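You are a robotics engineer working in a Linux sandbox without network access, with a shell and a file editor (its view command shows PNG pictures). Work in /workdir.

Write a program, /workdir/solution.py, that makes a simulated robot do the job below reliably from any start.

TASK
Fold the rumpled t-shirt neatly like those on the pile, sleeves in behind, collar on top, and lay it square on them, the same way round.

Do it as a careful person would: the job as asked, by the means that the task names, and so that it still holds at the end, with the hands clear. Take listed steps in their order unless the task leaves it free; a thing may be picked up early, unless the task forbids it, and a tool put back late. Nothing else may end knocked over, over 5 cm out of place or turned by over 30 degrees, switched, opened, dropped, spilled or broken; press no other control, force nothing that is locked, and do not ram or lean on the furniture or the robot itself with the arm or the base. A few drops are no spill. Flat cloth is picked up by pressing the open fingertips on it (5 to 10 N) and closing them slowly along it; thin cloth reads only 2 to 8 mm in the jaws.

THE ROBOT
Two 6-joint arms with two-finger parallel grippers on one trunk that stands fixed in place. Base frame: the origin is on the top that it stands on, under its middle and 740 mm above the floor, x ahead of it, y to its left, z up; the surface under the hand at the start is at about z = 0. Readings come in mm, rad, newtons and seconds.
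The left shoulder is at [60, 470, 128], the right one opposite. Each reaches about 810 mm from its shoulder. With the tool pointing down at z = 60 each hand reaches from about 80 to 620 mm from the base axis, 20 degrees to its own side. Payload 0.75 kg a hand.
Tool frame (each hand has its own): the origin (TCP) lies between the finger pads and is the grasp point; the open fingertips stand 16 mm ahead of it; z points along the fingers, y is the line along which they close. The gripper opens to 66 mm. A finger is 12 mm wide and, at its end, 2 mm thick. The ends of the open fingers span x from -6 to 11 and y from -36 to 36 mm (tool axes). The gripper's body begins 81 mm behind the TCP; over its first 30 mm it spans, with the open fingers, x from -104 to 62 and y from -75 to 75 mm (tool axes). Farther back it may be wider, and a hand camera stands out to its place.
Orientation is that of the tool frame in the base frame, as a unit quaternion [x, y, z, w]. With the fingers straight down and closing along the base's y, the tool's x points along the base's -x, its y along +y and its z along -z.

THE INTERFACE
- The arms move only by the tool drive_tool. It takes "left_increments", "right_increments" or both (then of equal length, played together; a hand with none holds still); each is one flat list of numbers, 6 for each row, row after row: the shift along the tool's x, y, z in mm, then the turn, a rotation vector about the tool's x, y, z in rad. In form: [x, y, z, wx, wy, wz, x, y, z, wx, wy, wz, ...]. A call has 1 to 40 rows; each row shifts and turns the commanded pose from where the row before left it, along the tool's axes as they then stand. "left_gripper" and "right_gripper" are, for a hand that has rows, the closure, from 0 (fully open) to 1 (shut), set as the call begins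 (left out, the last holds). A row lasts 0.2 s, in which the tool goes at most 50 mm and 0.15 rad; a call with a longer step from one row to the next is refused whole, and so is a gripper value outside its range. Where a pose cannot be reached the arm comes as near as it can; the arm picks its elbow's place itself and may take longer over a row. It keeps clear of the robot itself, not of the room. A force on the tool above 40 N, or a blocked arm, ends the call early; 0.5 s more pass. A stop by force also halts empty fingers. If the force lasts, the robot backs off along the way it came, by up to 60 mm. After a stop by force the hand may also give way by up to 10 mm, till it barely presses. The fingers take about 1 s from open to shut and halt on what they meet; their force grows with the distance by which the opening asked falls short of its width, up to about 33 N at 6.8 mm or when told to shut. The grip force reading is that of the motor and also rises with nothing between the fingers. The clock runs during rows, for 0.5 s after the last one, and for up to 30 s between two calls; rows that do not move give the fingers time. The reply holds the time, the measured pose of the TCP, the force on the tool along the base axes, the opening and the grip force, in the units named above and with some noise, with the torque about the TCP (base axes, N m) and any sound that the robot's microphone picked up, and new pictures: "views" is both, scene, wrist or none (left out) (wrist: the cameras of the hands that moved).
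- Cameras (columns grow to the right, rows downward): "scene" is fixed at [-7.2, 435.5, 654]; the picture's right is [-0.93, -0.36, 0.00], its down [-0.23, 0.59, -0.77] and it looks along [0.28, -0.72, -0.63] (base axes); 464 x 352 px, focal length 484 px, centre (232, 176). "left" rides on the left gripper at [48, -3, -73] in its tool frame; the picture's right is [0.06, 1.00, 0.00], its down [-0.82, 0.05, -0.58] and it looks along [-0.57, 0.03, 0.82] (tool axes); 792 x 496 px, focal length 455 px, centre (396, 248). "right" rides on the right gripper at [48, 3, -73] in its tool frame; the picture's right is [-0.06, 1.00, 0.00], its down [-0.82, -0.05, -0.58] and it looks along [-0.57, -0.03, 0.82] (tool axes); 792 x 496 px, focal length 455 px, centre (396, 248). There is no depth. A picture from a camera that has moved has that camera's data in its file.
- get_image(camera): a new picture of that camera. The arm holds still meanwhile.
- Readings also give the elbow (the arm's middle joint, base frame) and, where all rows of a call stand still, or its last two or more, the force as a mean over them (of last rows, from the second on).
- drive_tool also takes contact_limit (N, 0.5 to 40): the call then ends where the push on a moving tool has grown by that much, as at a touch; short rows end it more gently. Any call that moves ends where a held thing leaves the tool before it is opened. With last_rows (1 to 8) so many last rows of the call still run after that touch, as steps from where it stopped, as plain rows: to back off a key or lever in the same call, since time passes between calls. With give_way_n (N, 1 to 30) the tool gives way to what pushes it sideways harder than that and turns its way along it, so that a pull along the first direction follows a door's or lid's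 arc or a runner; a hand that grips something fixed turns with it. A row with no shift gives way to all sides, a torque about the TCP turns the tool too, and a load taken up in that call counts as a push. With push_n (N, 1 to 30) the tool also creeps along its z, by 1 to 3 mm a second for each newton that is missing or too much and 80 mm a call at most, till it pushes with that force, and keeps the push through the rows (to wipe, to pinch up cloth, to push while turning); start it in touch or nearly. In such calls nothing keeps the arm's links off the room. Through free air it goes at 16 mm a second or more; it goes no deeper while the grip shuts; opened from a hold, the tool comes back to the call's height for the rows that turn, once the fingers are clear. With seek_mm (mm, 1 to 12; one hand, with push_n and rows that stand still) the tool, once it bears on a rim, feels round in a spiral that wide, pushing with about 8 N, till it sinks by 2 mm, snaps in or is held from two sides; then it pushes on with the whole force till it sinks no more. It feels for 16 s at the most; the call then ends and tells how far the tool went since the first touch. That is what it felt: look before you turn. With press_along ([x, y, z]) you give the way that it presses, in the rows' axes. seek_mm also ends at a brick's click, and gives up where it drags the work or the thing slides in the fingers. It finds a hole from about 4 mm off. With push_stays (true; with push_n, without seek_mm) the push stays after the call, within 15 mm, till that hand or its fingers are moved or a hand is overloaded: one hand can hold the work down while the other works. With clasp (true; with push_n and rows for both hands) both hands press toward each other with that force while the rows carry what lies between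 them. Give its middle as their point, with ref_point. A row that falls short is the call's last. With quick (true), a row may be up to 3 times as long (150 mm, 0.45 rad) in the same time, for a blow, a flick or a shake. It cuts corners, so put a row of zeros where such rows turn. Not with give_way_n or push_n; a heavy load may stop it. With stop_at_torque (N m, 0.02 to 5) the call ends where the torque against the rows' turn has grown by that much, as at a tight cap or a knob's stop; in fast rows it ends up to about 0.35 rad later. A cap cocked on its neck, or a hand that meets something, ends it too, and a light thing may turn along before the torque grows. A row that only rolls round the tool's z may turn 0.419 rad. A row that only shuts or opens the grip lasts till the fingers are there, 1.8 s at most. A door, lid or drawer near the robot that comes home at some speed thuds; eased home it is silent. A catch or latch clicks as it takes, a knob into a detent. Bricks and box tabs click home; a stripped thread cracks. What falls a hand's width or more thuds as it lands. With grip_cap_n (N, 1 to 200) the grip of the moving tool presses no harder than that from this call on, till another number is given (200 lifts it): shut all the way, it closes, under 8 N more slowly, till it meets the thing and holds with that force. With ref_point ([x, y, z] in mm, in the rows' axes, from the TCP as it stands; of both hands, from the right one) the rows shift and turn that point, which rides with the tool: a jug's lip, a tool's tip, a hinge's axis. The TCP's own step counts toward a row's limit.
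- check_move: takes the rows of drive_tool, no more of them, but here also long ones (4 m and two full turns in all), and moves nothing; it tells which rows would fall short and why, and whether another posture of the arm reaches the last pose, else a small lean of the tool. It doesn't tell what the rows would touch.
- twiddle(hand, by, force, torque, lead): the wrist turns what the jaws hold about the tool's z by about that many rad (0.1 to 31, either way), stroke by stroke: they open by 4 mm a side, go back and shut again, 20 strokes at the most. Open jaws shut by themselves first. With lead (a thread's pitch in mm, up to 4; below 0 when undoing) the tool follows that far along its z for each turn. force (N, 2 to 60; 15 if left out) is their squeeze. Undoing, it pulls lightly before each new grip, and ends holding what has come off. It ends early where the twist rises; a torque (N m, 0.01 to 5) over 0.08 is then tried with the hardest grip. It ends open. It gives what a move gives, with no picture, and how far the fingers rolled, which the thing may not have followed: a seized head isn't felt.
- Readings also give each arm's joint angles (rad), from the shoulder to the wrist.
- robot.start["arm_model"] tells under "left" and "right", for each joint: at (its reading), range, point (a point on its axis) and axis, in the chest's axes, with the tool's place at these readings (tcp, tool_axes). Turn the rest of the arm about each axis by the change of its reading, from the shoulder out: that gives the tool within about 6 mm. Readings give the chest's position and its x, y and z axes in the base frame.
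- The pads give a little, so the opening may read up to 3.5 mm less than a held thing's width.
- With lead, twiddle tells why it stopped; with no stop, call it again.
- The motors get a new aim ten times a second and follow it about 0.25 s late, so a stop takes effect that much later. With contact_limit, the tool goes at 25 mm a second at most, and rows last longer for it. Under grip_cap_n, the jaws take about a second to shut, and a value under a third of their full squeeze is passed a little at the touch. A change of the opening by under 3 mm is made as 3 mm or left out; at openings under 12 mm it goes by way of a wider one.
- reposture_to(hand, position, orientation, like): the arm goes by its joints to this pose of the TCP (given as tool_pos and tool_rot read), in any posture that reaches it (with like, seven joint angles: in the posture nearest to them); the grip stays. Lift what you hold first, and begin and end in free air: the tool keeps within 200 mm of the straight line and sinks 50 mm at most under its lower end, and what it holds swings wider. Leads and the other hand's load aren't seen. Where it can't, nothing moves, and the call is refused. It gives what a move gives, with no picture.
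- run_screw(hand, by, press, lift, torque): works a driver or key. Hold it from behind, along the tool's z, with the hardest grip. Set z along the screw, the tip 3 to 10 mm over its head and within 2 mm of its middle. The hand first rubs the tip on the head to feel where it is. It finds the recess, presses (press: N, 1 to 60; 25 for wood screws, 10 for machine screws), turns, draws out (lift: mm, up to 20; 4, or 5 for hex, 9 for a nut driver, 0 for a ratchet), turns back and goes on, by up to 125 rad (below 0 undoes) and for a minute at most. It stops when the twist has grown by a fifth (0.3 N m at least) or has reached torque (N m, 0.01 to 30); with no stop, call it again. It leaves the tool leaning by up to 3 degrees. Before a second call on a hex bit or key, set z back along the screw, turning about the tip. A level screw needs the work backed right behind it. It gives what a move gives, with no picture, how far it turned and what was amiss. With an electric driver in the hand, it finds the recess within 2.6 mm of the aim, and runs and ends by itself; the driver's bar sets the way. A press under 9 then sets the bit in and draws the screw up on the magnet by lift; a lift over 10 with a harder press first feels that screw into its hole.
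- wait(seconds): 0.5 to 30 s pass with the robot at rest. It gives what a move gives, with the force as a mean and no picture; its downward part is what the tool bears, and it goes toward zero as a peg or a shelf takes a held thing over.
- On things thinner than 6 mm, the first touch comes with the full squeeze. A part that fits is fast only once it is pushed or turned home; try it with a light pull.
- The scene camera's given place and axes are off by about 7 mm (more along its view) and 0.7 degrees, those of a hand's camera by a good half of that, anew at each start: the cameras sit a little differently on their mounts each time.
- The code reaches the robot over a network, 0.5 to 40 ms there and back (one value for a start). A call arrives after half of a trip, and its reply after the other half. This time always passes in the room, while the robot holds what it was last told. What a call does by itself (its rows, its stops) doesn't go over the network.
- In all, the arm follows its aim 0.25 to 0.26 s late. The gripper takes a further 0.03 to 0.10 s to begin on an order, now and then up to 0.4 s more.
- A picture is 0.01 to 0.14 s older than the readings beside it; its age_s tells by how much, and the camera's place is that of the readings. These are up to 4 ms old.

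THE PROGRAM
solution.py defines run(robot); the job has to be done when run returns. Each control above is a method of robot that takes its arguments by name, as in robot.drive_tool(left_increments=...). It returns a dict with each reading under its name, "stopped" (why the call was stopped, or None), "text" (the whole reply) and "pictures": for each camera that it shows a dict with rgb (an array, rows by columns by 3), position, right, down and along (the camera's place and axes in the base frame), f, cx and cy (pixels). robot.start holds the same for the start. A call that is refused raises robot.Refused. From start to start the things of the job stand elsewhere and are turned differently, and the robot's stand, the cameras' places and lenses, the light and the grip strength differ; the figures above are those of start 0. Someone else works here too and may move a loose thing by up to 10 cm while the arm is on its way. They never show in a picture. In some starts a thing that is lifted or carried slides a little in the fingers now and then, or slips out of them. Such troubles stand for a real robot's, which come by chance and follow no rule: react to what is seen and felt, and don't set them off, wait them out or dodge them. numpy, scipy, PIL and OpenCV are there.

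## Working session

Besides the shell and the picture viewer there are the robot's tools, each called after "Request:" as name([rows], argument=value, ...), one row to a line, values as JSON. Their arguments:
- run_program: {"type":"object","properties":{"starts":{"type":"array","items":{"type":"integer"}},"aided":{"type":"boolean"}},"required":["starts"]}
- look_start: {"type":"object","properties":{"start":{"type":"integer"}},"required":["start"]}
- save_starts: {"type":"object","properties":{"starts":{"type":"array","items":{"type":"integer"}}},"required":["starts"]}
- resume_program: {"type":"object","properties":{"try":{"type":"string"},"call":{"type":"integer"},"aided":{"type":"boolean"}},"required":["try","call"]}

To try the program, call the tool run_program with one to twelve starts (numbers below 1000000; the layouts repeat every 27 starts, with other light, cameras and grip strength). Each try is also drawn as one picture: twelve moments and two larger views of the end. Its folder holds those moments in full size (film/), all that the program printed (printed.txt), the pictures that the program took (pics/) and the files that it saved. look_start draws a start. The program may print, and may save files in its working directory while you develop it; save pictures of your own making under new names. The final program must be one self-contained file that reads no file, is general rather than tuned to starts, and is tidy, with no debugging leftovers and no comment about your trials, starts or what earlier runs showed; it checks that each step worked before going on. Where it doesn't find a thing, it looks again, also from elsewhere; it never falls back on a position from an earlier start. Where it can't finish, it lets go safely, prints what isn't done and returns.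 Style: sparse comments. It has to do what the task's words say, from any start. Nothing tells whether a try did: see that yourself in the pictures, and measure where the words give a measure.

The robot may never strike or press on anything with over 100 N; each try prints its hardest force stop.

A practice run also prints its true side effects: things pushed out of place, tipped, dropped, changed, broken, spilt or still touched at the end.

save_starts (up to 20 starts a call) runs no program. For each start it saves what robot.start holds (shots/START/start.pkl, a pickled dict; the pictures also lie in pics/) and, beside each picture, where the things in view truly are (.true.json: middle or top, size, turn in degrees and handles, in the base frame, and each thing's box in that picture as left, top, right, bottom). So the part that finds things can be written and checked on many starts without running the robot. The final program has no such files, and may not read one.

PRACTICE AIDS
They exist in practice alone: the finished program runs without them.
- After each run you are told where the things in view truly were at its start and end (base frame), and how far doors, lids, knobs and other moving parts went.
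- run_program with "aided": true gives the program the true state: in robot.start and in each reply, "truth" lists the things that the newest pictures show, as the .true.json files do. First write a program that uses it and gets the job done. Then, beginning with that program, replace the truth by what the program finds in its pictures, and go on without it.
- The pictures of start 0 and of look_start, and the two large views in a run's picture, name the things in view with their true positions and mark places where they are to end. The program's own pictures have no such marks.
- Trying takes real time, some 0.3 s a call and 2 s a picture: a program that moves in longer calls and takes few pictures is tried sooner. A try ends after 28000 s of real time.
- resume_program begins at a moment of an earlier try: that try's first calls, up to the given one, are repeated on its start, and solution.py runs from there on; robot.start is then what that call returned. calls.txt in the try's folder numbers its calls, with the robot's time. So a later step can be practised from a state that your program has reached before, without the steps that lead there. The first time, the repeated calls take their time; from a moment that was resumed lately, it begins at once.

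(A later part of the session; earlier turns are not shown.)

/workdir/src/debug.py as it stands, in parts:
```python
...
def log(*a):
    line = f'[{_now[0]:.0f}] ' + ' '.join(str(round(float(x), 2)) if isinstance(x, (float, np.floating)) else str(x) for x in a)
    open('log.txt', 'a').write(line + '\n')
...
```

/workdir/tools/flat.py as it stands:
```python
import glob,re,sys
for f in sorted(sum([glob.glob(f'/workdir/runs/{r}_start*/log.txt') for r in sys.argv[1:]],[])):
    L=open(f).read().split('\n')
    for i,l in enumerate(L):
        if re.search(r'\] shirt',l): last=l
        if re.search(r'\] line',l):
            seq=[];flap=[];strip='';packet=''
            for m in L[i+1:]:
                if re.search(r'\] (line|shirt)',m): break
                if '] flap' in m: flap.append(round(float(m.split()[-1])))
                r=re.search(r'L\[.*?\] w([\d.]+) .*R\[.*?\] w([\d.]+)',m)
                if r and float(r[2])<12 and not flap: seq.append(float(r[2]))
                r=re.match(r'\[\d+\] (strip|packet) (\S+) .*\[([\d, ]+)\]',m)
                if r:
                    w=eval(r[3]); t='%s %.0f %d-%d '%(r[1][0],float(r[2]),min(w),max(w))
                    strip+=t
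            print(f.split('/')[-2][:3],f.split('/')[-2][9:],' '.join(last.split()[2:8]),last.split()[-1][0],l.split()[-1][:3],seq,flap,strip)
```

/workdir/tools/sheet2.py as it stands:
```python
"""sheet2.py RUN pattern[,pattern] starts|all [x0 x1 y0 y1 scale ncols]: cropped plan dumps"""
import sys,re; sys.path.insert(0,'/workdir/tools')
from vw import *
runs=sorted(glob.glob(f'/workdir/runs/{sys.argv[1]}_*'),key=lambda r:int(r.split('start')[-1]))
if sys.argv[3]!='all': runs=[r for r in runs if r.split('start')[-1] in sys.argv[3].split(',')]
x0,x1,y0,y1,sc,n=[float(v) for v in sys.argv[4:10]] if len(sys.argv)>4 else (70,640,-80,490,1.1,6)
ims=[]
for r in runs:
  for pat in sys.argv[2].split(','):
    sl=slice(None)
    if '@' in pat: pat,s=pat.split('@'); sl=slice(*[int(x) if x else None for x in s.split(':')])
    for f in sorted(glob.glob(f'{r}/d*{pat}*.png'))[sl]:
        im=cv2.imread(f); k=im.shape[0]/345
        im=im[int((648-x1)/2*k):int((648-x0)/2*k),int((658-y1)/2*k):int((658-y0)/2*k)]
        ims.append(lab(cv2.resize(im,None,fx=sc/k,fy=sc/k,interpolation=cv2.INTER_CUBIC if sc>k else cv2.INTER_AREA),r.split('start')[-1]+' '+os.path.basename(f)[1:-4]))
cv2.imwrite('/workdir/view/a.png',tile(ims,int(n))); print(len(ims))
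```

```bash
cd /workdir; sed -n 36,175p src/hands.py
```

```text
        def route(arm, leave, arrive):
            here = (arm.p, arm.R)
            if arm not in goals:
                return [here, here]
            stops = [here] + [drawn_back(arm, here)] * leave + [drawn_back(arm, goals[arm])] * arrive + [goals[arm]]
            return [pose for a, b in zip(stops, stops[1:]) for pose in arm.swing(a, b)]

        for arm in goals:
            if arm.adrift:
                self.anchor(arm)
        routes = []
        for leave, arrive in ((0, 0), (0, 1), (1, 0), (1, 1)):
            paths = {arm: route(arm, leave, arrive) for arm in self.arms}
            even = [resample(way, np.linspace(0, len(way) - 1, 25)) for way in paths.values()]
            gaps = [gap(dict(zip(paths, poses))) for poses in zip(*even)]
            routes.append((min(gaps), paths))
            if min(gaps) > min(30, gaps[0] - 3, gaps[-1] - 3):
                break
        room, paths = max(routes, key=lambda option: option[0])
        log('gap', room, leave, arrive) if room < 12 else None
        expect(room > min(-10, gaps[0] - 3), "the hands are in each other's way")
        arrived = self.move({arm: paths[arm] for arm in goals}, step=80, turn=0.25, quick=True, **options)
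        expect(not self.last["stopped"], "a hand met something on its way")
        return arrived

    def overhead(self, arm, xy, height=520.0, back=40.0):
        """A pose from which the hand's camera, rolled to the top, looks down on xy."""
        bearing = -arm.side * min(-arm.side * arm.bearing(xy), arm.SWING - 0.04)
        reach = np.linalg.norm(xy - arm.shoulder[:2])
        for back, roll in itertools.product(np.arange(back, 500.0, 20.0), (2.92, 2.8)):
            lean = 0.6 + math.atan2(back - 40, height + 90)
            pose = (at(arm.shoulder[:2] + (reach - back) * ray(bearing), height),
                    tool_axes(bearing + roll * arm.side, lean, bearing))
            if arm.reaches(*pose):
                return pose
        return self.parked(arm)

    def upright(self, arm, xy, z):
        return pose_of(settle({arm: mark(xy, z, arm.bearing(xy))})[0][arm])

    def parked(self, arm):
        bearing = -0.1 * arm.side
        return at(arm.shoulder[:2] + 330 * ray(bearing), 400), tool_axes(bearing + 2.92 * arm.side, 0.6, bearing)

    def park(self, *arms):
        self.travel({arm: self.parked(arm) for arm in arms or self.arms}, grip=0.0)

    def shoot(self, goals):
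        self.travel(goals, rest=2, grip=0.0, views="wrist")
        return [View(self.last["pictures"][arm.name], arm) for arm in goals]

    def tour(self, shift):
        """Pictures of the table from high up with the hands rolled over, and from low down with them upright."""
        def poses(pose, *spots):
            return {arm: pose(arm, np.add(spot[:2], shift), spot[2]) for arm, spot in zip(self.arms, spots)}

        views = []
        self.park()
        for spots in (((400, 330, 500), (250, -30, 520)), ((330, 170, 520), (300, -230, 520)),
                      ((250, -20, 520), (420, -380, 480))):
            views += self.shoot(poses(self.overhead, *spots))
        self.travel(poses(self.overhead, (380, 300, 400), (380, -300, 400)))
        for spots in (((300, 260, 265), (330, -60, 185)), ((330, 80, 185), (300, -260, 265))):
            views += self.shoot(poses(self.upright, *spots))
        return views

    def survey(self):
        """Sets the cameras right by the marks on the table, and finds the table's end and the pile."""
        scene, views = View(self.robot.start["pictures"]["scene"]), []
        for shift in ((0, 0), (50, -40), (-30, 50)):
            self.views = self.tour(shift)
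            views += self.views
            for arm in self.arms:
                own = [view for view in views if view.arm is arm]
                arm.view, arm.fingers = own[-1], find_fingers(own)
                arm.blind = grown(np.pad(arm.fingers[1:-1, 1:-1], 1, constant_values=True), 12)
            for view in views:
                view.sort()
            agreeing = calibrate([scene] + views, self.arms)
            self.wall, self.left_end, self.right_end = find_table(views)
            self.left.wall = self.right.wall = self.wall
            self.note_pile(find_pile(self.views, self.wall))
            log('survey', agreeing, self.wall, self.left_end, self.right_end, self.pile and vars(self.pile))
            if self.pile and min(agreeing) >= 80:
                return
        expect(self.pile, "the pile is not to be seen")

    def note_pile(self, pile):
        self.pile = self.left.pile = self.right.pile = pile

    def sight(self, arm, pose, points):
        """The hand's camera at the pose, and how steeply it would look on each point: 0 if not at all."""
        view = copy.copy(arm.view)
        view.q = arm.joints(*pose) - arm.error[:6]
        view.aim(arm.error)
        column, row = np.clip(view.pixels(points), 0, np.array(arm.blind.shape[::-1]) - 1).astype(int).T
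        rays = view.place - points
        return view.place, rays[:, 2] / np.linalg.norm(rays, axis=1) * ~arm.blind[row, column]

    def look(self, area):
        """A picture by each hand, from the poses that show the area best."""
        points = np.array([at(area.place(a * area.length, b * area.width), area.top)
                           for a, b in itertools.product(np.linspace(-0.5, 0.5, 5), repeat=2)])
        options = []
        for arm in self.arms:
            poses = [self.overhead(arm, area.centre + shift, height, back)
                     for shift in itertools.product((-90, 0, 90), repeat=2)
                     for height, back in ((500, 40), (500, 140), (500, 240), (400, 40))]
            options.append([(pose, arm.balls(*pose), *self.sight(arm, pose, points)) for pose in poses])

        def worth(pair):
            steep = [own[3] * ~hides(other[1], own[2], points) for own, other in (pair, pair[::-1])]
            room = gap({arm: option[0] for arm, option in zip(self.arms, pair)})
            best, second = np.max(steep, axis=0), np.min(steep, axis=0)
            return best.mean() + 0.3 * second.mean() + 2 * (best > 0).mean() + min(room - 60, 0) / 50

        best = max(itertools.product(*options), key=worth)
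        return self.shoot({arm: option[0] for arm, option in zip(self.arms, best)})

    def locate_pile(self):
        """Finds the pile again near its last place; returns the pictures of it."""
        views = []
        for size in (300, 480):
            views += self.look(Slab(self.pile.centre, self.pile.yaw, size, size, self.pile.top))
            pile = find_pile(views, self.wall, self.pile.centre, self.pile.top)
            log('pile again', pile and vars(pile))
            if pile and (size > 300 or np.linalg.norm(pile.centre - self.pile.centre) < 10):
                self.note_pile(pile)
                return views
        raise Trouble("the pile is not to be seen")

    def pile_moved(self):
        table = np.any([view.plan(view.table, self.pile.top) for view in self.views], axis=0)
        return any((grown(part, -5) & filled(self.pile.corners(-8))).sum() > 30 for part in blobs(table, 2500))

    def shirt(self, z=4.0):
        """Where the last pictures show the shirt on the table; notes its print, and edges that they leave unseen."""
        cloth, table, vivid = (np.zeros(SHAPE, bool) for _ in range(3))
        corners = self.pile.corners(10)
```

```bash
cd /workdir; cat src/vision.py src/shape.py
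```

```text
CELL = 2.0
ORIGIN = np.array([-40.0, -560.0])
SHAPE = (345, 610)
GRID = np.stack(np.meshgrid(*[ORIGIN[k] + CELL * np.arange(SHAPE[k]) for k in (0, 1)], indexing="ij"), -1)


def disc(radius):
    return cv2.getStructuringElement(cv2.MORPH_ELLIPSE, (2 * int(radius) + 1,) * 2)


def grown(mask, radius):
    change = cv2.dilate if radius > 0 else cv2.erode
    return change(mask.astype(np.uint8), disc(abs(radius))) > 0


def blobs(mask, least=1):
    """The connected parts of a mask, the largest first."""
    _, labels, stats, _ = cv2.connectedComponentsWithStats(mask.astype(np.uint8))
    areas = stats[1:, cv2.CC_STAT_AREA]
    return [labels == k + 1 for k in np.argsort(-areas) if areas[k] >= least]


def outline(mask):
    contour = max(cv2.findContours(mask.astype(np.uint8), cv2.RETR_EXTERNAL, cv2.CHAIN_APPROX_NONE)[0], key=len)
    return ORIGIN + CELL * contour[:, 0, ::-1]


def filled(points):
    mask = np.zeros(SHAPE, np.uint8)
    cells = (np.asarray(points) - ORIGIN) / CELL
    cv2.fillPoly(mask, [np.round(cells[:, ::-1] * 16).astype(np.int32)], 1, shift=4)
    return mask > 0


def hull_of(mask):
    return filled(cv2.convexHull(GRID[mask].astype(np.float32))[:, 0])


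def inward(mask, xy):
    """The way from a point toward the cloth around it."""
    near = GRID[mask & (np.linalg.norm(GRID - xy, axis=2) < 50)]
    return unit(near.mean(0) - xy) if len(near) else np.zeros(2)


def sample(field, points):
    cells = (np.asarray(points, float) - ORIGIN) / CELL
    return ndimage.map_coordinates(field.astype(np.float32), np.moveaxis(np.atleast_2d(cells), -1, 0),
                                   order=1, mode="nearest")


def depth_in(mask):
    """Distance from the mask's edge in mm, positive inside."""
    inside, outside = (cv2.distanceTransform(m.astype(np.uint8), cv2.DIST_L2, 5) for m in (mask, ~mask))
    return CELL * np.where(mask, inside - 0.5, 0.5 - outside)


class View:
    """A picture with its camera, its pixels sorted into table, cloth and print."""

    def __init__(self, picture, arm=None):
        self.rgb = np.ascontiguousarray(picture["rgb"])
        self.f, self.centre = picture["f"], np.array([picture["cx"], picture["cy"]], float)
        self.told = (np.array(picture["position"], float),
                     np.column_stack([picture["right"], picture["down"], picture["along"]]).astype(float))
        self.arm = arm
        if arm:
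            p, R = arm.reading
            self.q = arm.joints(p, R)
            self.mount = (R.T @ (self.told[0] - p), R.T @ self.told[1])
        self.aim(arm.error if arm else np.zeros(6))
        self.sort()

    def aim(self, error):
        shift, turn = error[-6:-3], Rot.from_rotvec(error[-3:]).as_matrix()
        if self.arm:
            p, R = self.arm.pose(self.q + error[:6])
            self.place, self.axes = p + R @ (self.mount[0] + shift), R @ turn @ self.mount[1]
        else:
            self.place, self.axes = self.told[0] + shift, turn @ self.told[1]

    def sort(self):
        r, g, b = np.moveaxis(np.log(cv2.GaussianBlur(self.rgb.astype(np.float32), (0, 0), 1.0) + 6), -1, 0)
        warm, green, light = r - b, g - (r + b) / 2, np.exp(np.maximum(np.maximum(r, g), b))
        free = ~self.arm.fingers if self.arm and self.arm.fingers is not None else np.ones(r.shape, bool)
        self.cloth = free & (warm > 0.55) & (r - g > 0.12) & (green > -0.08) & (light > 62)
        vivid = free & ((green > 0.3) & (warm < 0.2) | (green < -0.3) & (warm < 0.7)) & (light > 70)
        self.print = grown(grown(vivid, -2), 2)
        self.table = free & (warm < -0.12) & (light > 45) & ~self.print

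    def pixels(self, points):
        d = (np.asarray(points, float) - self.place) @ self.axes
        return self.centre + self.f * d[..., :2] / np.maximum(d[..., 2:], 1e-3)

    def ground(self, pixels, z=0.0):
        pixels = np.asarray(pixels, float)
        d = np.concatenate([(pixels - self.centre) / self.f, np.ones(pixels.shape[:-1] + (1,))], -1) @ self.axes.T
        return (self.place + d * ((z - self.place[2]) / d[..., 2:]))[..., :2]

    def plan(self, image, z=0.0):
        """The image as it would lie on the level z, on the grid."""
        lens = np.array([[self.f, 0, self.centre[0] - 0.5], [0, self.f, self.centre[1] - 0.5], [0, 0, 1]])
        cells = np.column_stack([[0, CELL, 0], [CELL, 0, 0], at(ORIGIN, z) - self.place])
        out = cv2.warpPerspective(image.astype(np.float32), lens @ self.axes.T @ cells, SHAPE[::-1],
                                  flags=cv2.INTER_LINEAR | cv2.WARP_INVERSE_MAP)
        return out > 0.5 if image.dtype == bool else out

    def specks(self):
        """Marks on the table: rows of x, y, pixel column, pixel row and colour."""
        bare = grown(grown(self.table, 5), -9) & ~grown(ndimage.binary_fill_holes(grown(self.cloth, 6)), 2)
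        weight = self.plan(bare).astype(np.float32)
        blur = max(0.5, 0.3 * CELL * self.f / self.place[2])
        tone = np.log(self.plan(cv2.GaussianBlur(self.rgb, (0, 0), blur)) + 8) * weight[..., None]
        fine, coarse = (cv2.GaussianBlur(tone, (0, 0), s) / (cv2.GaussianBlur(weight, (0, 0), s)[..., None] + 1e-4)
                        for s in (0.8, 3.0))
        detail = (fine - coarse) * weight[..., None]
        size = np.linalg.norm(detail, axis=2)
        grain = cv2.GaussianBlur(np.minimum(size, 0.06), (0, 0), 9) / (cv2.GaussianBlur(weight, (0, 0), 9) + 1e-4)
        peaks = (size == ndimage.maximum_filter(size, 5)) & (size > np.maximum(4 * grain, 0.04)) & grown(weight, -2)
        found = []
        for i, j in sorted(zip(*np.nonzero(peaks[3:-3, 3:-3])), key=lambda c: -size[c[0] + 3, c[1] + 3]):
            colour, peak = unit(detail[i + 3, j + 3]), size[i + 3, j + 3]
            spot = np.maximum(detail[i:i + 7, j:j + 7] @ colour / peak - 0.4, 0)
            if max(spot[[0, -1]].max(), spot[:, [0, -1]].max()) < 0.1:
                xy = ORIGIN + CELL * (np.array([i, j]) + ndimage.center_of_mass(spot))
                found.append([*xy, *self.pixels(at(xy, 0)), *colour])
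        return np.array(found[:60]).reshape(-1, 7)


def same_specks(a, b):
    """Index pairs of the specks that a small shift and turn lay on each other."""
    za, zb = a[:, 0] + 1j * a[:, 1], b[:, 0] + 1j * b[:, 1]
    i, j = np.nonzero((np.abs(za[:, None] - zb) < 95) & (a[:, 4:] @ b[:, 4:].T > 0.85))
    best = np.zeros(len(i), bool)
    for k in range(len(i)):
        da, db = za[i] - za[i[k]], zb[j] - zb[j[k]]
        turns = db[k:] / (da[k:] + 1e-9)
        turns = turns[(np.abs(da[k:]) > 30) & (np.abs(da[k:]) < 250) & (np.abs(turns - 1) < 0.2)]
        if len(turns):
            fits = np.abs(turns[:, None] * da - db) < 2.5 + 0.015 * np.abs(da)
            best = max(best, fits[np.argmax(fits.sum(1))], key=np.sum)
    i, j = i[best], j[best]
    return (i, j) if min(len(set(i)), len(set(j))) >= 6 else (i[:0], j[:0])


def calibrate(views, arms):
    """Finds the errors of the joints and cameras that make the views agree; returns the agreeing specks of each arm."""
    marks = [view.specks() for view in views]
    links = [(m, n, marks[m][i, 2:4], marks[n][j, 2:4]) for m in range(len(views)) for n in range(m)
             for i, j in [same_specks(marks[m], marks[n])] if len(i)]
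    if not links:
        return [0] * len(arms)
    hand = np.r_[np.radians([1, 0.7, 0.7, 2.5, 2, 2]), [3.0] * 3, np.radians([0.35] * 3)]
    spread = np.r_[hand, hand, [5.0] * 3, np.radians([0.5] * 3)]
    part = {arms[0]: slice(0, 12), arms[1]: slice(12, 24), None: slice(24, 30)}

    def gaps(x):
        for view in views:
            view.aim((x * spread)[part[view.arm]])
        return np.concatenate([views[m].ground(a) - views[n].ground(b) for m, n, a, b in links])

    def misfit(x, scale):
        apart = gaps(x)
        square = (apart ** 2).sum(1, keepdims=True) + 1e-9
        return np.r_[(apart * np.sqrt(np.log1p(square / scale ** 2) / square)).ravel(), x]

    x = np.zeros(30)
    for scale in (12.0, 4.0, 1.5):
        x = optimize.least_squares(misfit, x, args=(scale,), max_nfev=12).x
    agree = np.linalg.norm(gaps(x), axis=1) < 3
    for arm in arms:
        arm.correct((x * spread)[part[arm]])
    return [int((agree & np.concatenate([[arm in (views[m].arm, views[n].arm)] * len(a) for m, n, a, _ in links])).sum())
            for arm in arms]


def find_fingers(views):
    """The pixels of a hand's camera that its open fingers hide."""
    light = np.max([cv2.GaussianBlur(view.rgb[..., 2], (0, 0), 2) for view in views], axis=0)
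    hidden = ~np.any([view.table & (view.rgb[..., 2] > 70) for view in views], axis=0) & (light < 110)
    hidden[:hidden.shape[0] // 6] = False
    return grown(grown(grown(hidden, -3), 18), -11)


def footprint(views, z=4.0, wall=1e3):
    """Where some view sees cloth on the level z, and none the table."""
    cloth = np.any([view.plan(view.cloth | view.print, z) for view in views], axis=0)
    table = np.any([view.plan(view.table, z) for view in views], axis=0)
    mask = grown(grown(cloth & ~table & (GRID[..., 0] < wall), 2), -2)
    return grown(grown(ndimage.binary_fill_holes(mask), -1), 1)


def find_table(views):
    """Where the table ends ahead, to the left and to the right."""
    table = np.any([view.plan(view.table) for view in views], axis=0)
    ahead = np.percentile(np.where(table, GRID[..., 0], 0).max(0)[130:480], 40)
    left, right = (k * np.percentile(np.where(table, k * GRID[..., 1], 0).max(1)[70:300], 70) for k in (1, -1))
    return float(ahead), float(left), float(right)


class Slab:
    """A flat rectangle: its middle, the heading of its collar end, its length, width and height."""

    def __init__(self, centre, yaw, length, width, top=0.0):
        self.centre, self.yaw, self.length, self.width, self.top = np.array(centre), yaw, length, width, top

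    def place(self, along, across=0.0):
        return self.centre + along * ray(self.yaw) + across * ray(self.yaw + QUARTER)

    def local(self, points):
        return (np.asarray(points) - self.centre) @ rz(self.yaw)[:2, :2]

    def outside(self, points):
        return np.linalg.norm(np.maximum(np.abs(self.local(points)) - (self.length / 2, self.width / 2), 0), axis=-1)

    def corners(self, margin=0.0):
        return np.array([self.place(a * (self.length / 2 + margin), b * (self.width / 2 + margin))
                         for a, b in ((1, 1), (1, -1), (-1, -1), (-1, 1))])


def fit_slab(mask, seed, yaw):
    """The rectangle that the edges of the mask around the seed follow."""
    slab = Slab(seed, yaw, 120.0, 120.0)
    steps = np.arange(0.0, 220.0)

    def reach(starts, way):
        inside = sample(mask, np.array(starts)[:, None] + steps[:, None] * ray(slab.yaw + way)) > 0.5
        return np.argmin(inside, axis=1)

    for _ in range(4):
        along = np.linspace(-0.38, 0.3, 25) * slab.length
        left, right = (reach([slab.place(a) for a in along], way) for way in (QUARTER, -QUARTER))
        pairs = [(i, j) for i in range(25) for j in range(i + 8, 25)]
        slope = np.median([(edge[j] - edge[i]) / (along[j] - along[i]) for edge in (left, -right) for i, j in pairs])
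        starts = [slab.place(0, c) for c in np.linspace(-0.35, 0.35, 25) * slab.width]
        ahead, behind = np.percentile(reach(starts, 0), 85), np.percentile(reach(starts, math.pi), 70)
        left, right = np.median(left - slope * along), np.median(right + slope * along)
        slab = Slab(slab.place((ahead - behind) / 2, (left - right) / 2), slab.yaw + math.atan(slope),
                    ahead + behind, left + right)
    return slab


def find_print(views, wall, near=None, top=None):
    """The print nearest to a place, or else the largest, as a slab; its parallax gives its height if none is given."""
    def marks(z):
        return np.sum([view.plan(view.print, z) for view in views], axis=0) * (GRID[..., 0] < wall - 10)

    parts = blobs(grown(grown(marks(top or 45.0) > 0, 14), -14), 600)
    if near is not None:
        parts = sorted(parts, key=lambda part: np.linalg.norm(GRID[part].mean(0) - near))
    if not parts:
        return None
    area = grown(parts[0], 12)
    levels = np.arange(10.0, 126.0, 3.0)
    top = top or float(max(levels, key=lambda z: (marks(z)[area] ** 2).sum() / (marks(z)[area].sum() + 1)))
    solid = grown(grown(grown(marks(top) > 0, 3), -7), 4) & area
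    points = GRID[hull_of(solid if solid.any() else parts[0])]
    spreads, axes = np.linalg.eigh(np.cov(points.T))
    return Slab(points.mean(0), heading(axes[:, 0]), *np.sqrt(12 * spreads), top)


def find_pile(views, wall, near=None, top=None):
    """The top shirt of the pile; its print lies nearer to the fold than to the collar."""
    patch = find_print(views, wall, near, top)
    if patch is None:
        return None
    mask = footprint(views, patch.top, wall) | filled(patch.corners())
    slab = fit_slab(mask, patch.centre, patch.yaw)
    if slab.local(patch.centre)[0] > 0:
        slab = fit_slab(mask, patch.centre, patch.yaw + math.pi)
    slab.yaw, slab.top = wrap(slab.yaw), patch.top
    return slab if 0.45 < slab.length / LENGTH < 0.6 and 0.7 < slab.width / slab.length < 0.95 else None


def tip_toward(mask, score, inset=18.0):
    """A grip point just inside the outline's best-scoring point, and the heading in which that tip points."""
    edge = outline(mask)
    tip = edge[np.argmax(ndimage.gaussian_filter1d(score(edge), 2, mode="wrap"))]
    points = GRID[mask]
    way = unit(tip - points[np.linalg.norm(points - tip, axis=1) < 45].mean(0))
    return tip - inset * way, heading(way)


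# Half of a flat t-shirt as (across, along from the hem): hem, armpit, cuff's corners, shoulder, collar's corner.
HALF = np.array([(155, 0), (160, 250), (195, 240), (235, 318), (135, 378), (57, 425)], float)
SLEEVELESS = np.array([(155, 0), (140, 250), (137, 290), (133, 335), (128, 382), (57, 425)], float)
PATTERNS = [np.vstack([[(0, 0)], right, [(0, 410)], left[::-1] * (-1, 1)])
            for right, left in ((HALF, HALF), (HALF, SLEEVELESS), (SLEEVELESS, HALF))]
LENGTH = HALF[-1, 1]
HEM, ARMPIT, UNDERARM, CUFF, SHOULDER, COLLAR, NECK = range(1, 8)


def normal(v):
    """The vector turned a quarter to the right."""
    return np.array([v[1], -v[0]])


def along_edges(corners, count):
    shares = (np.arange(count) / count)[None, :, None]
    return (corners[:, None] * (1 - shares) + np.roll(corners, -1, 0)[:, None] * shares).reshape(-1, 2)


def distance_to(points, corners):
    edges = np.roll(corners, -1, 0) - corners
    d = points[:, None] - corners
    share = np.clip((d * edges).sum(2) / ((edges ** 2).sum(1) + 1e-9), 0, 1)
    return np.linalg.norm(d - share[..., None] * edges, axis=2).min(1)


class Shirt:
    """The pattern laid on an outline, first as it is, then bent to follow it."""

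    def __init__(self, mask):
        depth, edge, middle = depth_in(mask), outline(mask)[::5], GRID[mask].mean(0)
        self.mask = mask

        def placed(pose, pattern):
            return pose[:2] + (pattern - (0, 205)) @ rz(math.pi / 2 - pose[2])[:2, :2]

        def gaps(corners):
            return np.r_[sample(depth, along_edges(corners, 6)), distance_to(edge, corners)]

        starts = sorted(((np.r_[middle, a], pattern) for a in np.arange(0, 6.28, 0.2) for pattern in PATTERNS),
                        key=lambda start: np.abs(gaps(placed(*start))).mean())
        fits = [(optimize.least_squares(lambda pose: gaps(placed(pose, pattern)), pose, loss="soft_l1", f_scale=5,
                                        x_scale=(1, 1, 0.005), max_nfev=15), pattern) for pose, pattern in starts[:6]]
        rigid, self.pattern = min(fits, key=lambda fit: fit[0].cost)
        self.ideal = placed(rigid.x, self.pattern)
        self.cover = mask.sum() * CELL ** 2 / cv2.contourArea(self.pattern.astype(np.float32))

        def bent(x):
            shift = x.reshape(-1, 2)
            return np.r_[gaps(self.ideal + shift), 0.1 * x, 0.3 * (shift - np.roll(shift, 1, 0)).ravel()]

        x = optimize.least_squares(bent, np.zeros(self.pattern.size), loss="soft_l1", f_scale=5, max_nfev=15).x
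        self.corners = self.ideal + x.reshape(-1, 2)
        self.misfit = float(np.sqrt((gaps(self.corners) ** 2).mean()))
        self.strain = np.linalg.norm(x.reshape(-1, 2), axis=1)
        self.hem = (self.corners[HEM] + self.corners[-HEM]) / 2
        self.top = (self.corners[COLLAR] + self.corners[-COLLAR]) / 2
        self.axis = unit(self.top - self.hem)
        self.length = float(np.linalg.norm(self.top - self.hem))

    def has_sleeve(self, side):
        return abs(self.pattern[side * CUFF, 0]) > HALF[0, 0]

    def is_open(self):
        return self.cover > 0.78 and self.misfit < 14 and self.strain[[COLLAR, -COLLAR, HEM, -HEM]].mean() < 45

    def is_flat(self):
        """Smooth and true, but for a sleeve on the near side that may lie beneath."""
        true = self.strain[[COLLAR, -COLLAR, SHOULDER, HEM]].max() < (22 if self.has_sleeve(-1) else 35)
        return true and self.has_sleeve(1) and self.cover > 0.97 and self.misfit < 3.2 and self.length > 0.975 * LENGTH

    def on_edge(self, corner, toward, distance):
        """The point of the outline that lies so far from one corner toward another."""
        xy, edge = self.corners[corner] + distance * unit(self.corners[toward] - self.corners[corner]), outline(self.mask)
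        return edge[np.argmin(np.linalg.norm(edge - xy, axis=1))]

    def width(self, k):
        return float(np.linalg.norm(self.corners[k] - self.corners[-k]))


def find_sides(mask):
    """Side seams in the outline, the best first: hem corner, cuff's corner, heading of the seam, outward way."""
    edge = outline(mask)
    hull = np.sort(cv2.convexHull(edge.astype(np.float32), returnPoints=False).ravel())
    found = []
    for first, last in zip(hull, np.r_[hull[1:], hull[0] + len(edge)]):
        for start, end, way in ((first, last, 1), (last, first, -1)):
            run = edge[np.arange(start - 60 * way, end + 90 * way, way) % len(edge)]
            bay = run[60:-89]
            if len(bay) < 40:
                continue
            chord = unit(bay[-1] - bay[0])
            depth = np.abs((bay - bay[0]) @ normal(chord))
            notch = int(np.argmax(depth))
            seam = unit(bay[notch] - bay[0])
            out = normal(seam) * np.sign(normal(seam) @ chord)
            before = run[:60 + notch // 2]
            hem = before[np.argmax(before @ (0.8 * out - seam))]
            after = run[60 + notch:]
            cuff = after[np.argmax(after @ (out + 0.35 * seam))]
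            length, sleeve = np.linalg.norm(bay[notch] - hem), cuff - bay[notch]
            crooked = np.abs((bay[:notch + 1] - hem) @ normal(unit(bay[notch] - hem))).max()
            error = np.array([(length - 230) / 60, (sleeve @ out - 72) / 38, (sleeve @ seam - 62) / 48, crooked / 30])
            if depth[notch] > 35 and np.abs(error).max() < 1:
                found.append((np.linalg.norm(error), hem, cuff, unit(bay[notch] - hem), out))
    return [side[1:] for side in sorted(found, key=lambda side: side[0])]


def tip_scores(mask, cuffs, drawn):
    """Scores for the outline's points, each for one tip to try; a shirt drawn out in vain is taken another way."""
    middle = GRID[mask].mean(0)
    nearest = [lambda edge, cuff=cuff: -np.linalg.norm(edge - cuff, axis=1) for cuff in cuffs]
    farthest = [lambda edge: np.linalg.norm(edge - middle, axis=1) + 0.2 * (edge - middle) @ ray(-0.7)]
    outermost = [lambda edge, way=way: edge @ ray(way) for way in (math.pi + 0.4 * math.sin(drawn - 1), QUARTER, 0.0)]
    return nearest * (drawn % 3 < 2) + farthest * (drawn % 2 == 0) + outermost


def find_strip(mask, axis):
    """The rectangle of a shirt whose sides are folded in, and its widths from the far end to the collar."""
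    points = GRID[mask]
    for _ in range(4):
        along, across = points @ axis, points @ normal(axis)
        rows = np.array([(a, row.min(), row.max()) for a in np.linspace(along.min() + 30, along.max() - 55, 14)
                         for row in [across[np.abs(along - a) < 5]]])
        turned, axis = axis, unit(axis + np.polyfit(rows[:, 0], rows[:, 1:].mean(1), 1)[0] * normal(axis))
    middle, widths = np.median(rows[:, 1:].mean(1)), rows[:, 2] - rows[:, 1] + CELL
    width = float(np.median(widths))
    start = np.median([along[np.abs(across - middle - c) < 5].min() for c in np.linspace(-0.3, 0.3, 7) * width])
    end = np.percentile(along, 99.8)
    return Slab(turned * (start + end) / 2 + normal(turned) * middle, heading(turned), end - start, width), widths
```

```bash
cd /workdir; cat tools/fin.py; python3 tools/fin.py 034; python3 tools/flat.py 034 028; cat tools/ed.py; cat tools/lg.sh
```

```text
"""fin.py RUN : final checks against the true outline in the pile's frame (overhang front,left,rear,right beyond 229x189)"""
import sys,re,glob,numpy as np
for f in sorted(glob.glob(f'/workdir/runs/{sys.argv[1]}_start*/log.txt'),key=lambda r:int(r.split('start')[-1].split('/')[0])):
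    last=None; L=open(f).read().split('\n')
    for i,l in enumerate(L):
        if 'truth' in l: last=l
        k=re.match(r'\[(\d+)\] pile \[(.*?)\] (\S+) (\S+) (\S+)',l)
        if not k: continue
        yaw=float(k[3]); c=np.array(k[2].split(),float); R=np.array([[np.cos(yaw),-np.sin(yaw)],[np.sin(yaw),np.cos(yaw)]])
        cs=(np.array(eval(re.search(r"'corners': (\[\[.*?\]\])",last)[1]))[:,:2]-c)@R; neck=(np.array(eval(re.search(r'neck (\[.*?\])',last)[1]))[:2]-c)@R
        o=[cs[np.argmax(cs@v)] for v in ((1,1),(1,-1),(-1,-1),(-1,1))]; ideal=np.array([(1,1),(1,-1),(-1,-1),(-1,1)])*(114,94)
        d=(np.array(o)-ideal)*np.sign(ideal)
        rest=' '.join(re.sub(r'\s+',' ',re.sub(r'\[\d+\] (check the shirt|print)','',m)) for m in L[i+1:i+6] if re.match(r'\[\d+\] (check the shirt)',m))
        rest=re.sub(r"lies off the pile's middle|lies askew on the pile|hangs over the pile's edge",'|',rest)
        print(f.split('start')[-1].split('/')[0],'t',k[1],'corners out',' '.join('(%d,%d)'%tuple(x) for x in d),'neck off %d'%(neck[1]-(o[0][1]+o[1][1])/2),'top',re.search(r'top (\S+)',last)[1],rest)
100 t 290 corners out (-7,3) (-18,-3) (-5,-14) (-15,0) neck off 0 top 91.0  | [5.16 0.15] 22   | 0.01 0.2   | [ 7.9 14.27 2.73 12.35] 28 
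101 t 246 corners out (-6,6) (-1,-15) (-22,-14) (-10,-7) neck off 2 top 85.0  | [8.38 3.37] 22   | 0.07 0.2   | [14.36 26.94 1.11 4.37] 28 
103 t 258 corners out (-22,-2) (-10,-18) (-10,-17) (-6,2) neck off -7 top 99.0  | [1.99 1.59] 22   | 0.01 0.2   | [ 9.49 28.13 18.81 6.44] 28 FAILS
104 t 266 corners out (-12,2) (-7,-5) (-13,0) (-11,-8) neck off -3 top 91.0  | [ 9.35 -5.92] 22   | -0.02 0.2   | [10.5 16.28 1.55 27.31] 28 
105 t 250 corners out (-19,-4) (-19,-13) (-9,0) (2,-14) neck off 0 top 91.0  | [13.03 1.04] 22   | 0.03 0.2   | [10.36 14.09 1.01 12.2 ] 28 
106 t 251 corners out (-58,-11) (-13,-14) (-19,-7) (-14,-1) neck off -4 top 94.0  | [7.32 2.5 ] 22   | -0.01 0.2   | [ 2.26 11.18 0.36 11.1 ] 28 
107 t 306 corners out (-11,-17) (-15,-8) (-13,5) (-8,-18) neck off 12 top 91.0  | [ 6.05 -6.52] 22   | 0.1 0.2   | [ 4.69 1.11 0.78 29.16] 28 FAILS
110 t 297 corners out (-4,-26) (-10,-7) (-11,1) (-9,-14) neck off -6 top 88.0  | [ 8.8 -6.46] 22   | -0.01 0.2   | [ 5.22 1.14 0.28 14.62] 28 
111 t 241 corners out (-5,0) (-6,-8) (-19,-4) (-7,-8) neck off 5 top 90.0  | [ 2.44 -0.39] 22   | 0.04 0.2   | [ 8.29 16.47 5.25 14.24] 28 
028 24 1.06 1.84 431.41 317.95 1.6 15.58 F 380 [3.1, 2.7] [149, 35] s 423 164-172 s 423 158-183 p 226 196-208 
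028 25 1.02 1.38 426.32 302.22 1.63 15.16 F 376 [2.5, 2.7] [144, 53] s 430 168-176 s 419 169-183 p 221 184-204 
028 26 1.06 2.4 432.79 320.15 1.62 15.42 F 382 [6.2, 6.6] [145, 61] s 425 165-179 s 422 163-177 p 203 103-181 
028 81 1.07 1.36 434.91 307.54 1.58 16.38 F 384 [5.5, 2.7] [144, 45] s 426 160-172 s 426 163-185 p 222 181-186 
028 82 1.01 2.79 417.41 295.67 1.66 17.88 T 364 [3.3, 2.9] [143, 35] s 425 182-190 s 421 179-189 p 233 123-237 
028 82 1.02 2.76 424.22 262.28 1.55 15.69 T 373 [3.3, 3.3] [150, 43] s 427 178-190 s 424 177-181 p 232 195-216 
028 83 1.02 1.83 431.39 294.48 1.61 8.62 F 376 [3.7, 3.4] [148, 48] s 427 164-172 s 419 165-172 p 220 181-195 
028 84 1.03 1.78 438.06 290.43 1.6 13.61 F 382 [3.3, 2.0] [136, 117] 
028 86 0.99 1.58 431.82 267.27 1.55 13.74 F 373 [6.0, 3.0] [151, 49] s 425 161-173 s 421 163-175 s 415 165-177 p 220 185-216 
028 88 1.03 1.34 429.65 301.55 1.59 8.35 F 374 [2.2, 2.2] [154, 110] 
028 88 0.94 3.25 415.26 300.71 1.45 20.31 F 344 [5.2, 2.2] [114, 105] 
028 88 0.96 2.65 429.57 283.03 1.55 18.12 F 366 [7.2, 3.4] [128, 57] s 419 172-187 s 419 175-196 p 195 183-211 
028 89 1.05 1.81 430.72 314.65 1.59 14.91 F 378 [3.2, 2.8] [140, 36] s 425 165-187 s 423 165-196 p 227 187-205 
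028 91 1.01 2.63 420.83 293.8 1.64 15.18 F 372 [3.2, 2.9] [147, 38] s 425 161-183 s 423 161-187 p 219 179-187 
028 96 0.99 2.05 429.75 298.56 1.62 14.46 F 376 [3.0, 2.9, 2.9] [] 
028 96 1.04 1.67 433.03 293.44 1.58 14.65 F 380 [3.9, 3.7] [147, 48] s 426 164-172 s 422 166-183 p 220 182-192 
034 100 1.03 1.39 431.7 300.04 1.61 12.87 F 378 [4.5, 4.6] [148, 57] s 428 166-174 s 428 162-171 s 415 163-171 p 220 180-202 
034 101 1.07 1.38 432.94 312.03 1.62 12.62 F 380 [6.2, 3.0] [149, 54] s 429 167-179 s 420 166-177 p 219 181-216 
034 102 0.97 1.61 423.89 311.37 1.63 13.47 F 372 [3.5, 3.4] [143, 68] s 422 176-200 s 418 173-213 
034 103 1.04 1.49 434.23 302.59 1.61 16.8 F 380 [3.0, 2.8] [141, 39] s 430 168-178 s 424 163-182 p 228 194-213 
034 104 1.08 1.84 435.09 308.05 1.57 16.41 F 378 [5.2, 3.5] [149, 61] s 428 172-182 s 426 167-180 p 220 187-211 
034 105 1.05 1.33 431.48 298.75 1.62 23.45 F 376 [5.2, 4.9] [149, 53] s 425 172-180 s 423 166-171 p 222 184-196 
034 106 1.04 1.34 431.18 308.77 1.62 18.06 F 380 [3.6, 3.6] [151, 57] s 422 166-178 s 418 148-170 p 218 188-207 
034 107 1.02 1.59 430.94 294.15 1.61 17.75 F 382 [6.5, 2.9] [145, 52] s 423 164-172 s 419 160-170 p 221 184-198 
034 108 1.06 1.41 430.9 316.78 1.61 17.41 F 380 [6.4, 3.1] [149, 52] s 430 160-180 s 417 130-176 
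034 109 1.01 1.7 417.8 311.8 1.57 9.94 F 360 [3.8, 2.2] [106, 95] 
034 110 1.06 1.77 431.95 312.83 1.56 16.62 F 382 [6.9, 3.1] [145, 52] s 426 162-174 s 421 142-168 s 425 156-166 p 221 180-200 
034 111 1.04 1.55 428.46 299.83 1.53 13.01 F 372 [3.2, 3.2] [149, 58] s 429 162-174 s 424 159-172 p 226 182-206 
def sub(f,a,b,n=1):
    s=open(f).read(); assert s.count(a)>=1,(f,a)
    assert n==0 or s.count(a)==n,(f,a,s.count(a))
    open(f,'w').write(s.replace(a,b))
def cut(f,a,b,new):
    s=open(f).read(); i=s.index(a); j=s.index(b,i+1) if b else len(s); open(f,'w').write(s[:i]+new+s[j:])
M,V,S,H,J,D=[f'/workdir/src/{n}.py' for n in ('motion','vision','shape','hands','job','debug')]
#!/bin/bash
# lg.sh RUN starts... : the log without plain moves; X = more things to leave out (regex)
r=$1; shift
for s in "$@"; do echo "== $s"; grep -v -e '\]   #' -e 'truth' -e '^ ' -e '^$' -e '\] layout' -e 'Traceback' /workdir/runs/${r}_start$s/log.txt | grep -E -v "\] (${X:-touch|shut|unseen|lay flat|line|span|flap|pile again|VARY})" | awk '!/\] check/ || /FAILS/' | sed -e 's/; the commanded pose is now the measured one//' -e 's/(the readings are from after the stop)//' -e 's/np.float64//g' -e 's/array//g' -e 's/  */ /g' | cut -c1-${W:-190}; done
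```

```bash
cd /workdir; python3 tools/sheet2.py 034 done all 20 420 -460 -60 2.0 5; ls runs/034_start100 runs/034_start100/film; cat runs/034_start100/printed.txt | tail -20
```

```text
9
runs/034_start100:
calls.txt
d00_look.png
d01_tip.png
d02_laid.png
d03_look.png
d04_side.png
d05_look.png
d06_shoulder.png
d07_look.png
d08_line.png
d09_half.png
d10_strip.png
d11_strip.png
d12_turned.png
d13_packet.png
d14_done.png
film
film.png
log.txt
m00_look.png
m01_tip.png
m02_laid.png
m03_look.png
m05_look.png
m07_look.png
m08_line.png
m09_half.png
m10_strip.png
m11_strip.png
m12_turned.png
m13_packet.png
pics
printed.txt
solution.py
state.pkl

runs/034_start100/film:
00_0s.png
01_15s.png
02_38s.png
03_55s.png
04_79s.png
05_105s.png
06_125s.png
07_152s.png
08_181s.png
09_217s.png
10_255s.png
11_293s.png
```

View /workdir/view/a.png

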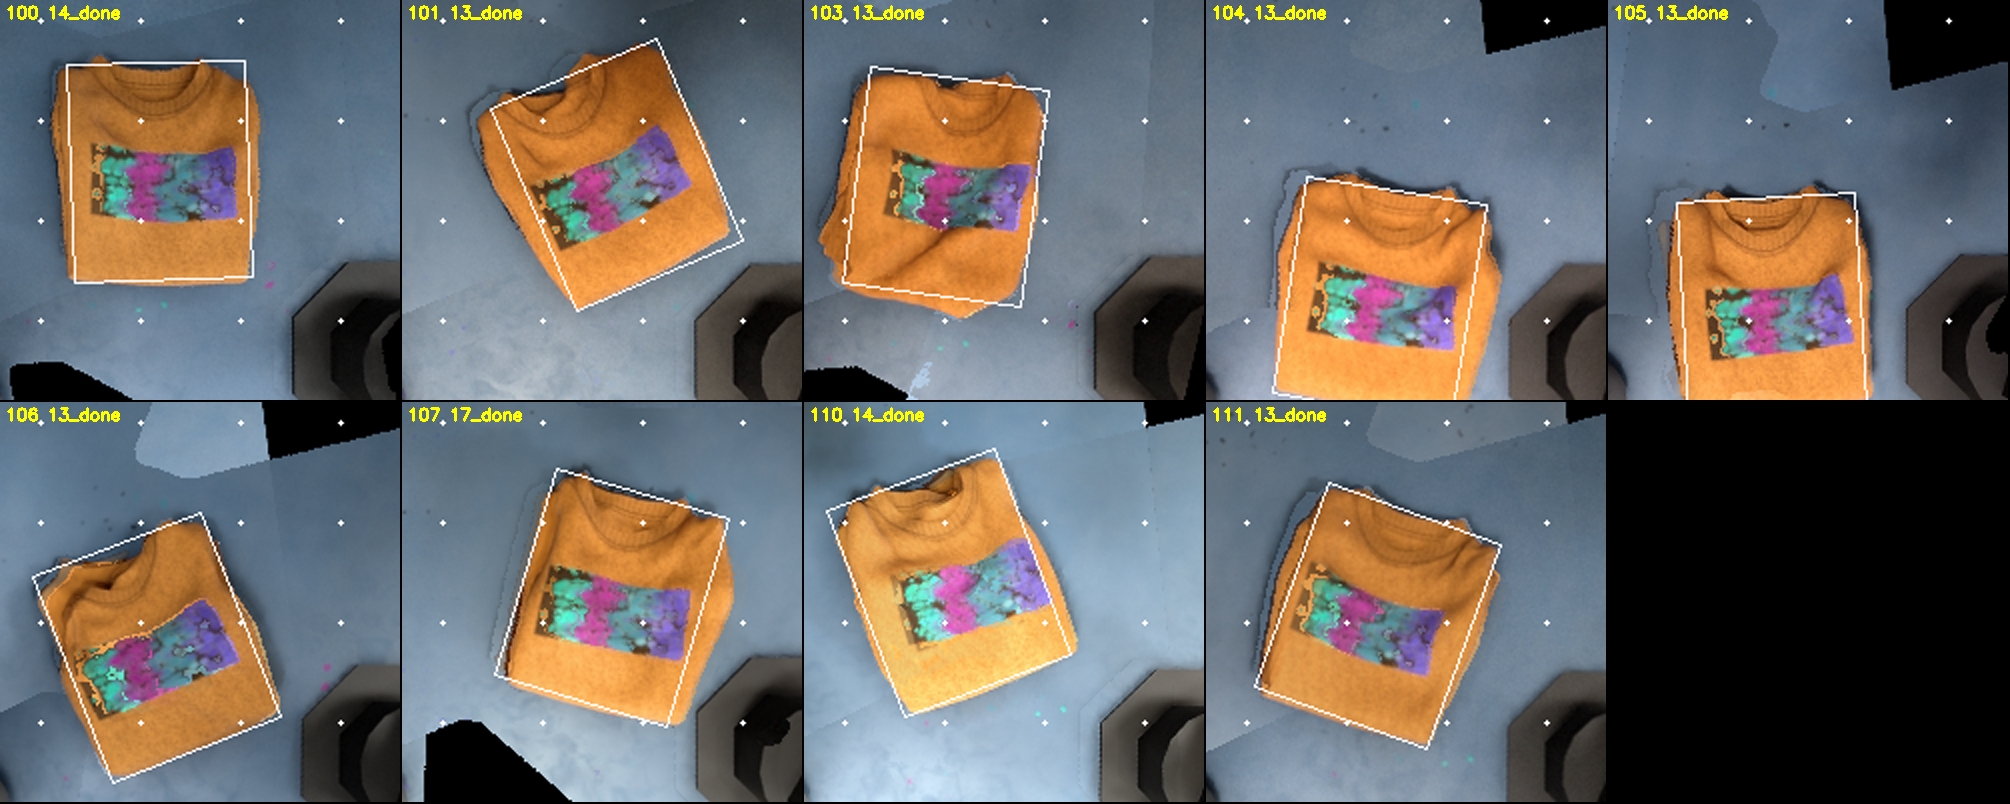

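View /workdir/runs/034_start101/film.png

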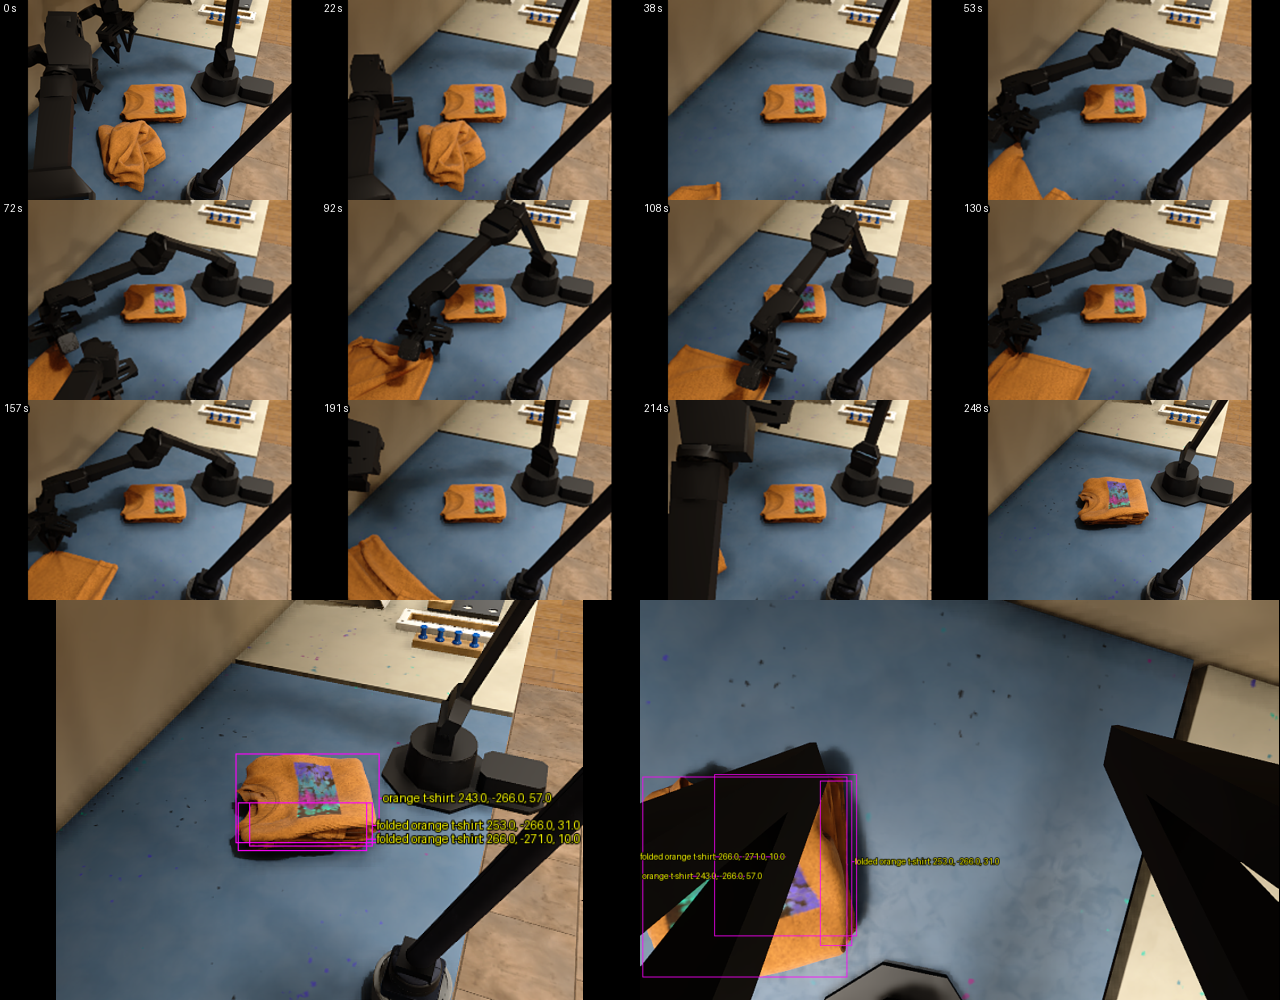

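```bash
cd /workdir; cat > tools/endview.py <<'E'
"""endview.py RUN : the last film frame of each try, cut round the pile"""
import sys,glob,cv2,numpy as np
tiles=[]
for d in sorted(glob.glob(f'/workdir/runs/{sys.argv[1]}_start*'),key=lambda r:int(r.split('start')[-1])):
    im=cv2.imread(sorted(glob.glob(d+'/film/*.png'))[-1]); b,g,r=[im[...,k].astype(float)+6 for k in range(3)]
    m=((np.log(r/b)>0.9)&(r>110)&(r/g>1.35)).astype(np.uint8); m[:,int(m.shape[1]*0.8):]=0
    n,lab,st,c=cv2.connectedComponentsWithStats(cv2.dilate(m,np.ones((9,9),np.uint8)))
    k=1+np.argmax(st[1:,4]) if n>1 else 0; x,y=c[k]; s=im.shape[1]/464
    t=cv2.resize(cv2.getRectSubPix(im,(int(160*s),int(120*s)),(x,y)),(480,360),interpolation=cv2.INTER_CUBIC)
    cv2.putText(t,d.split('start')[-1],(5,20),0,0.7,(0,255,255),2); tiles.append(t)
while len(tiles)%4: tiles.append(tiles[0]*0)
cv2.imwrite('/workdir/view/a.png',np.vstack([np.hstack(tiles[i:i+4]) for i in range(0,len(tiles),4)])); print(im.shape)
E
python3 tools/endview.py 034; grep truth runs/034_start100/log.txt | tail -1
```

```text
(400, 640, 3)
[293]     truth [[319, -182, 49], [311, -230, 55], [238, -255, 51], [255, -158, 57]] neck [358.0, -211.0, 43.0] open 0.29 top 91.0 {'corners': [[353.0, -118.0, 52.0], [148.0, -127.0, 54.0], [143.0, -301.0, 65.0], [347.0, -306.0, 48.0]]}
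```

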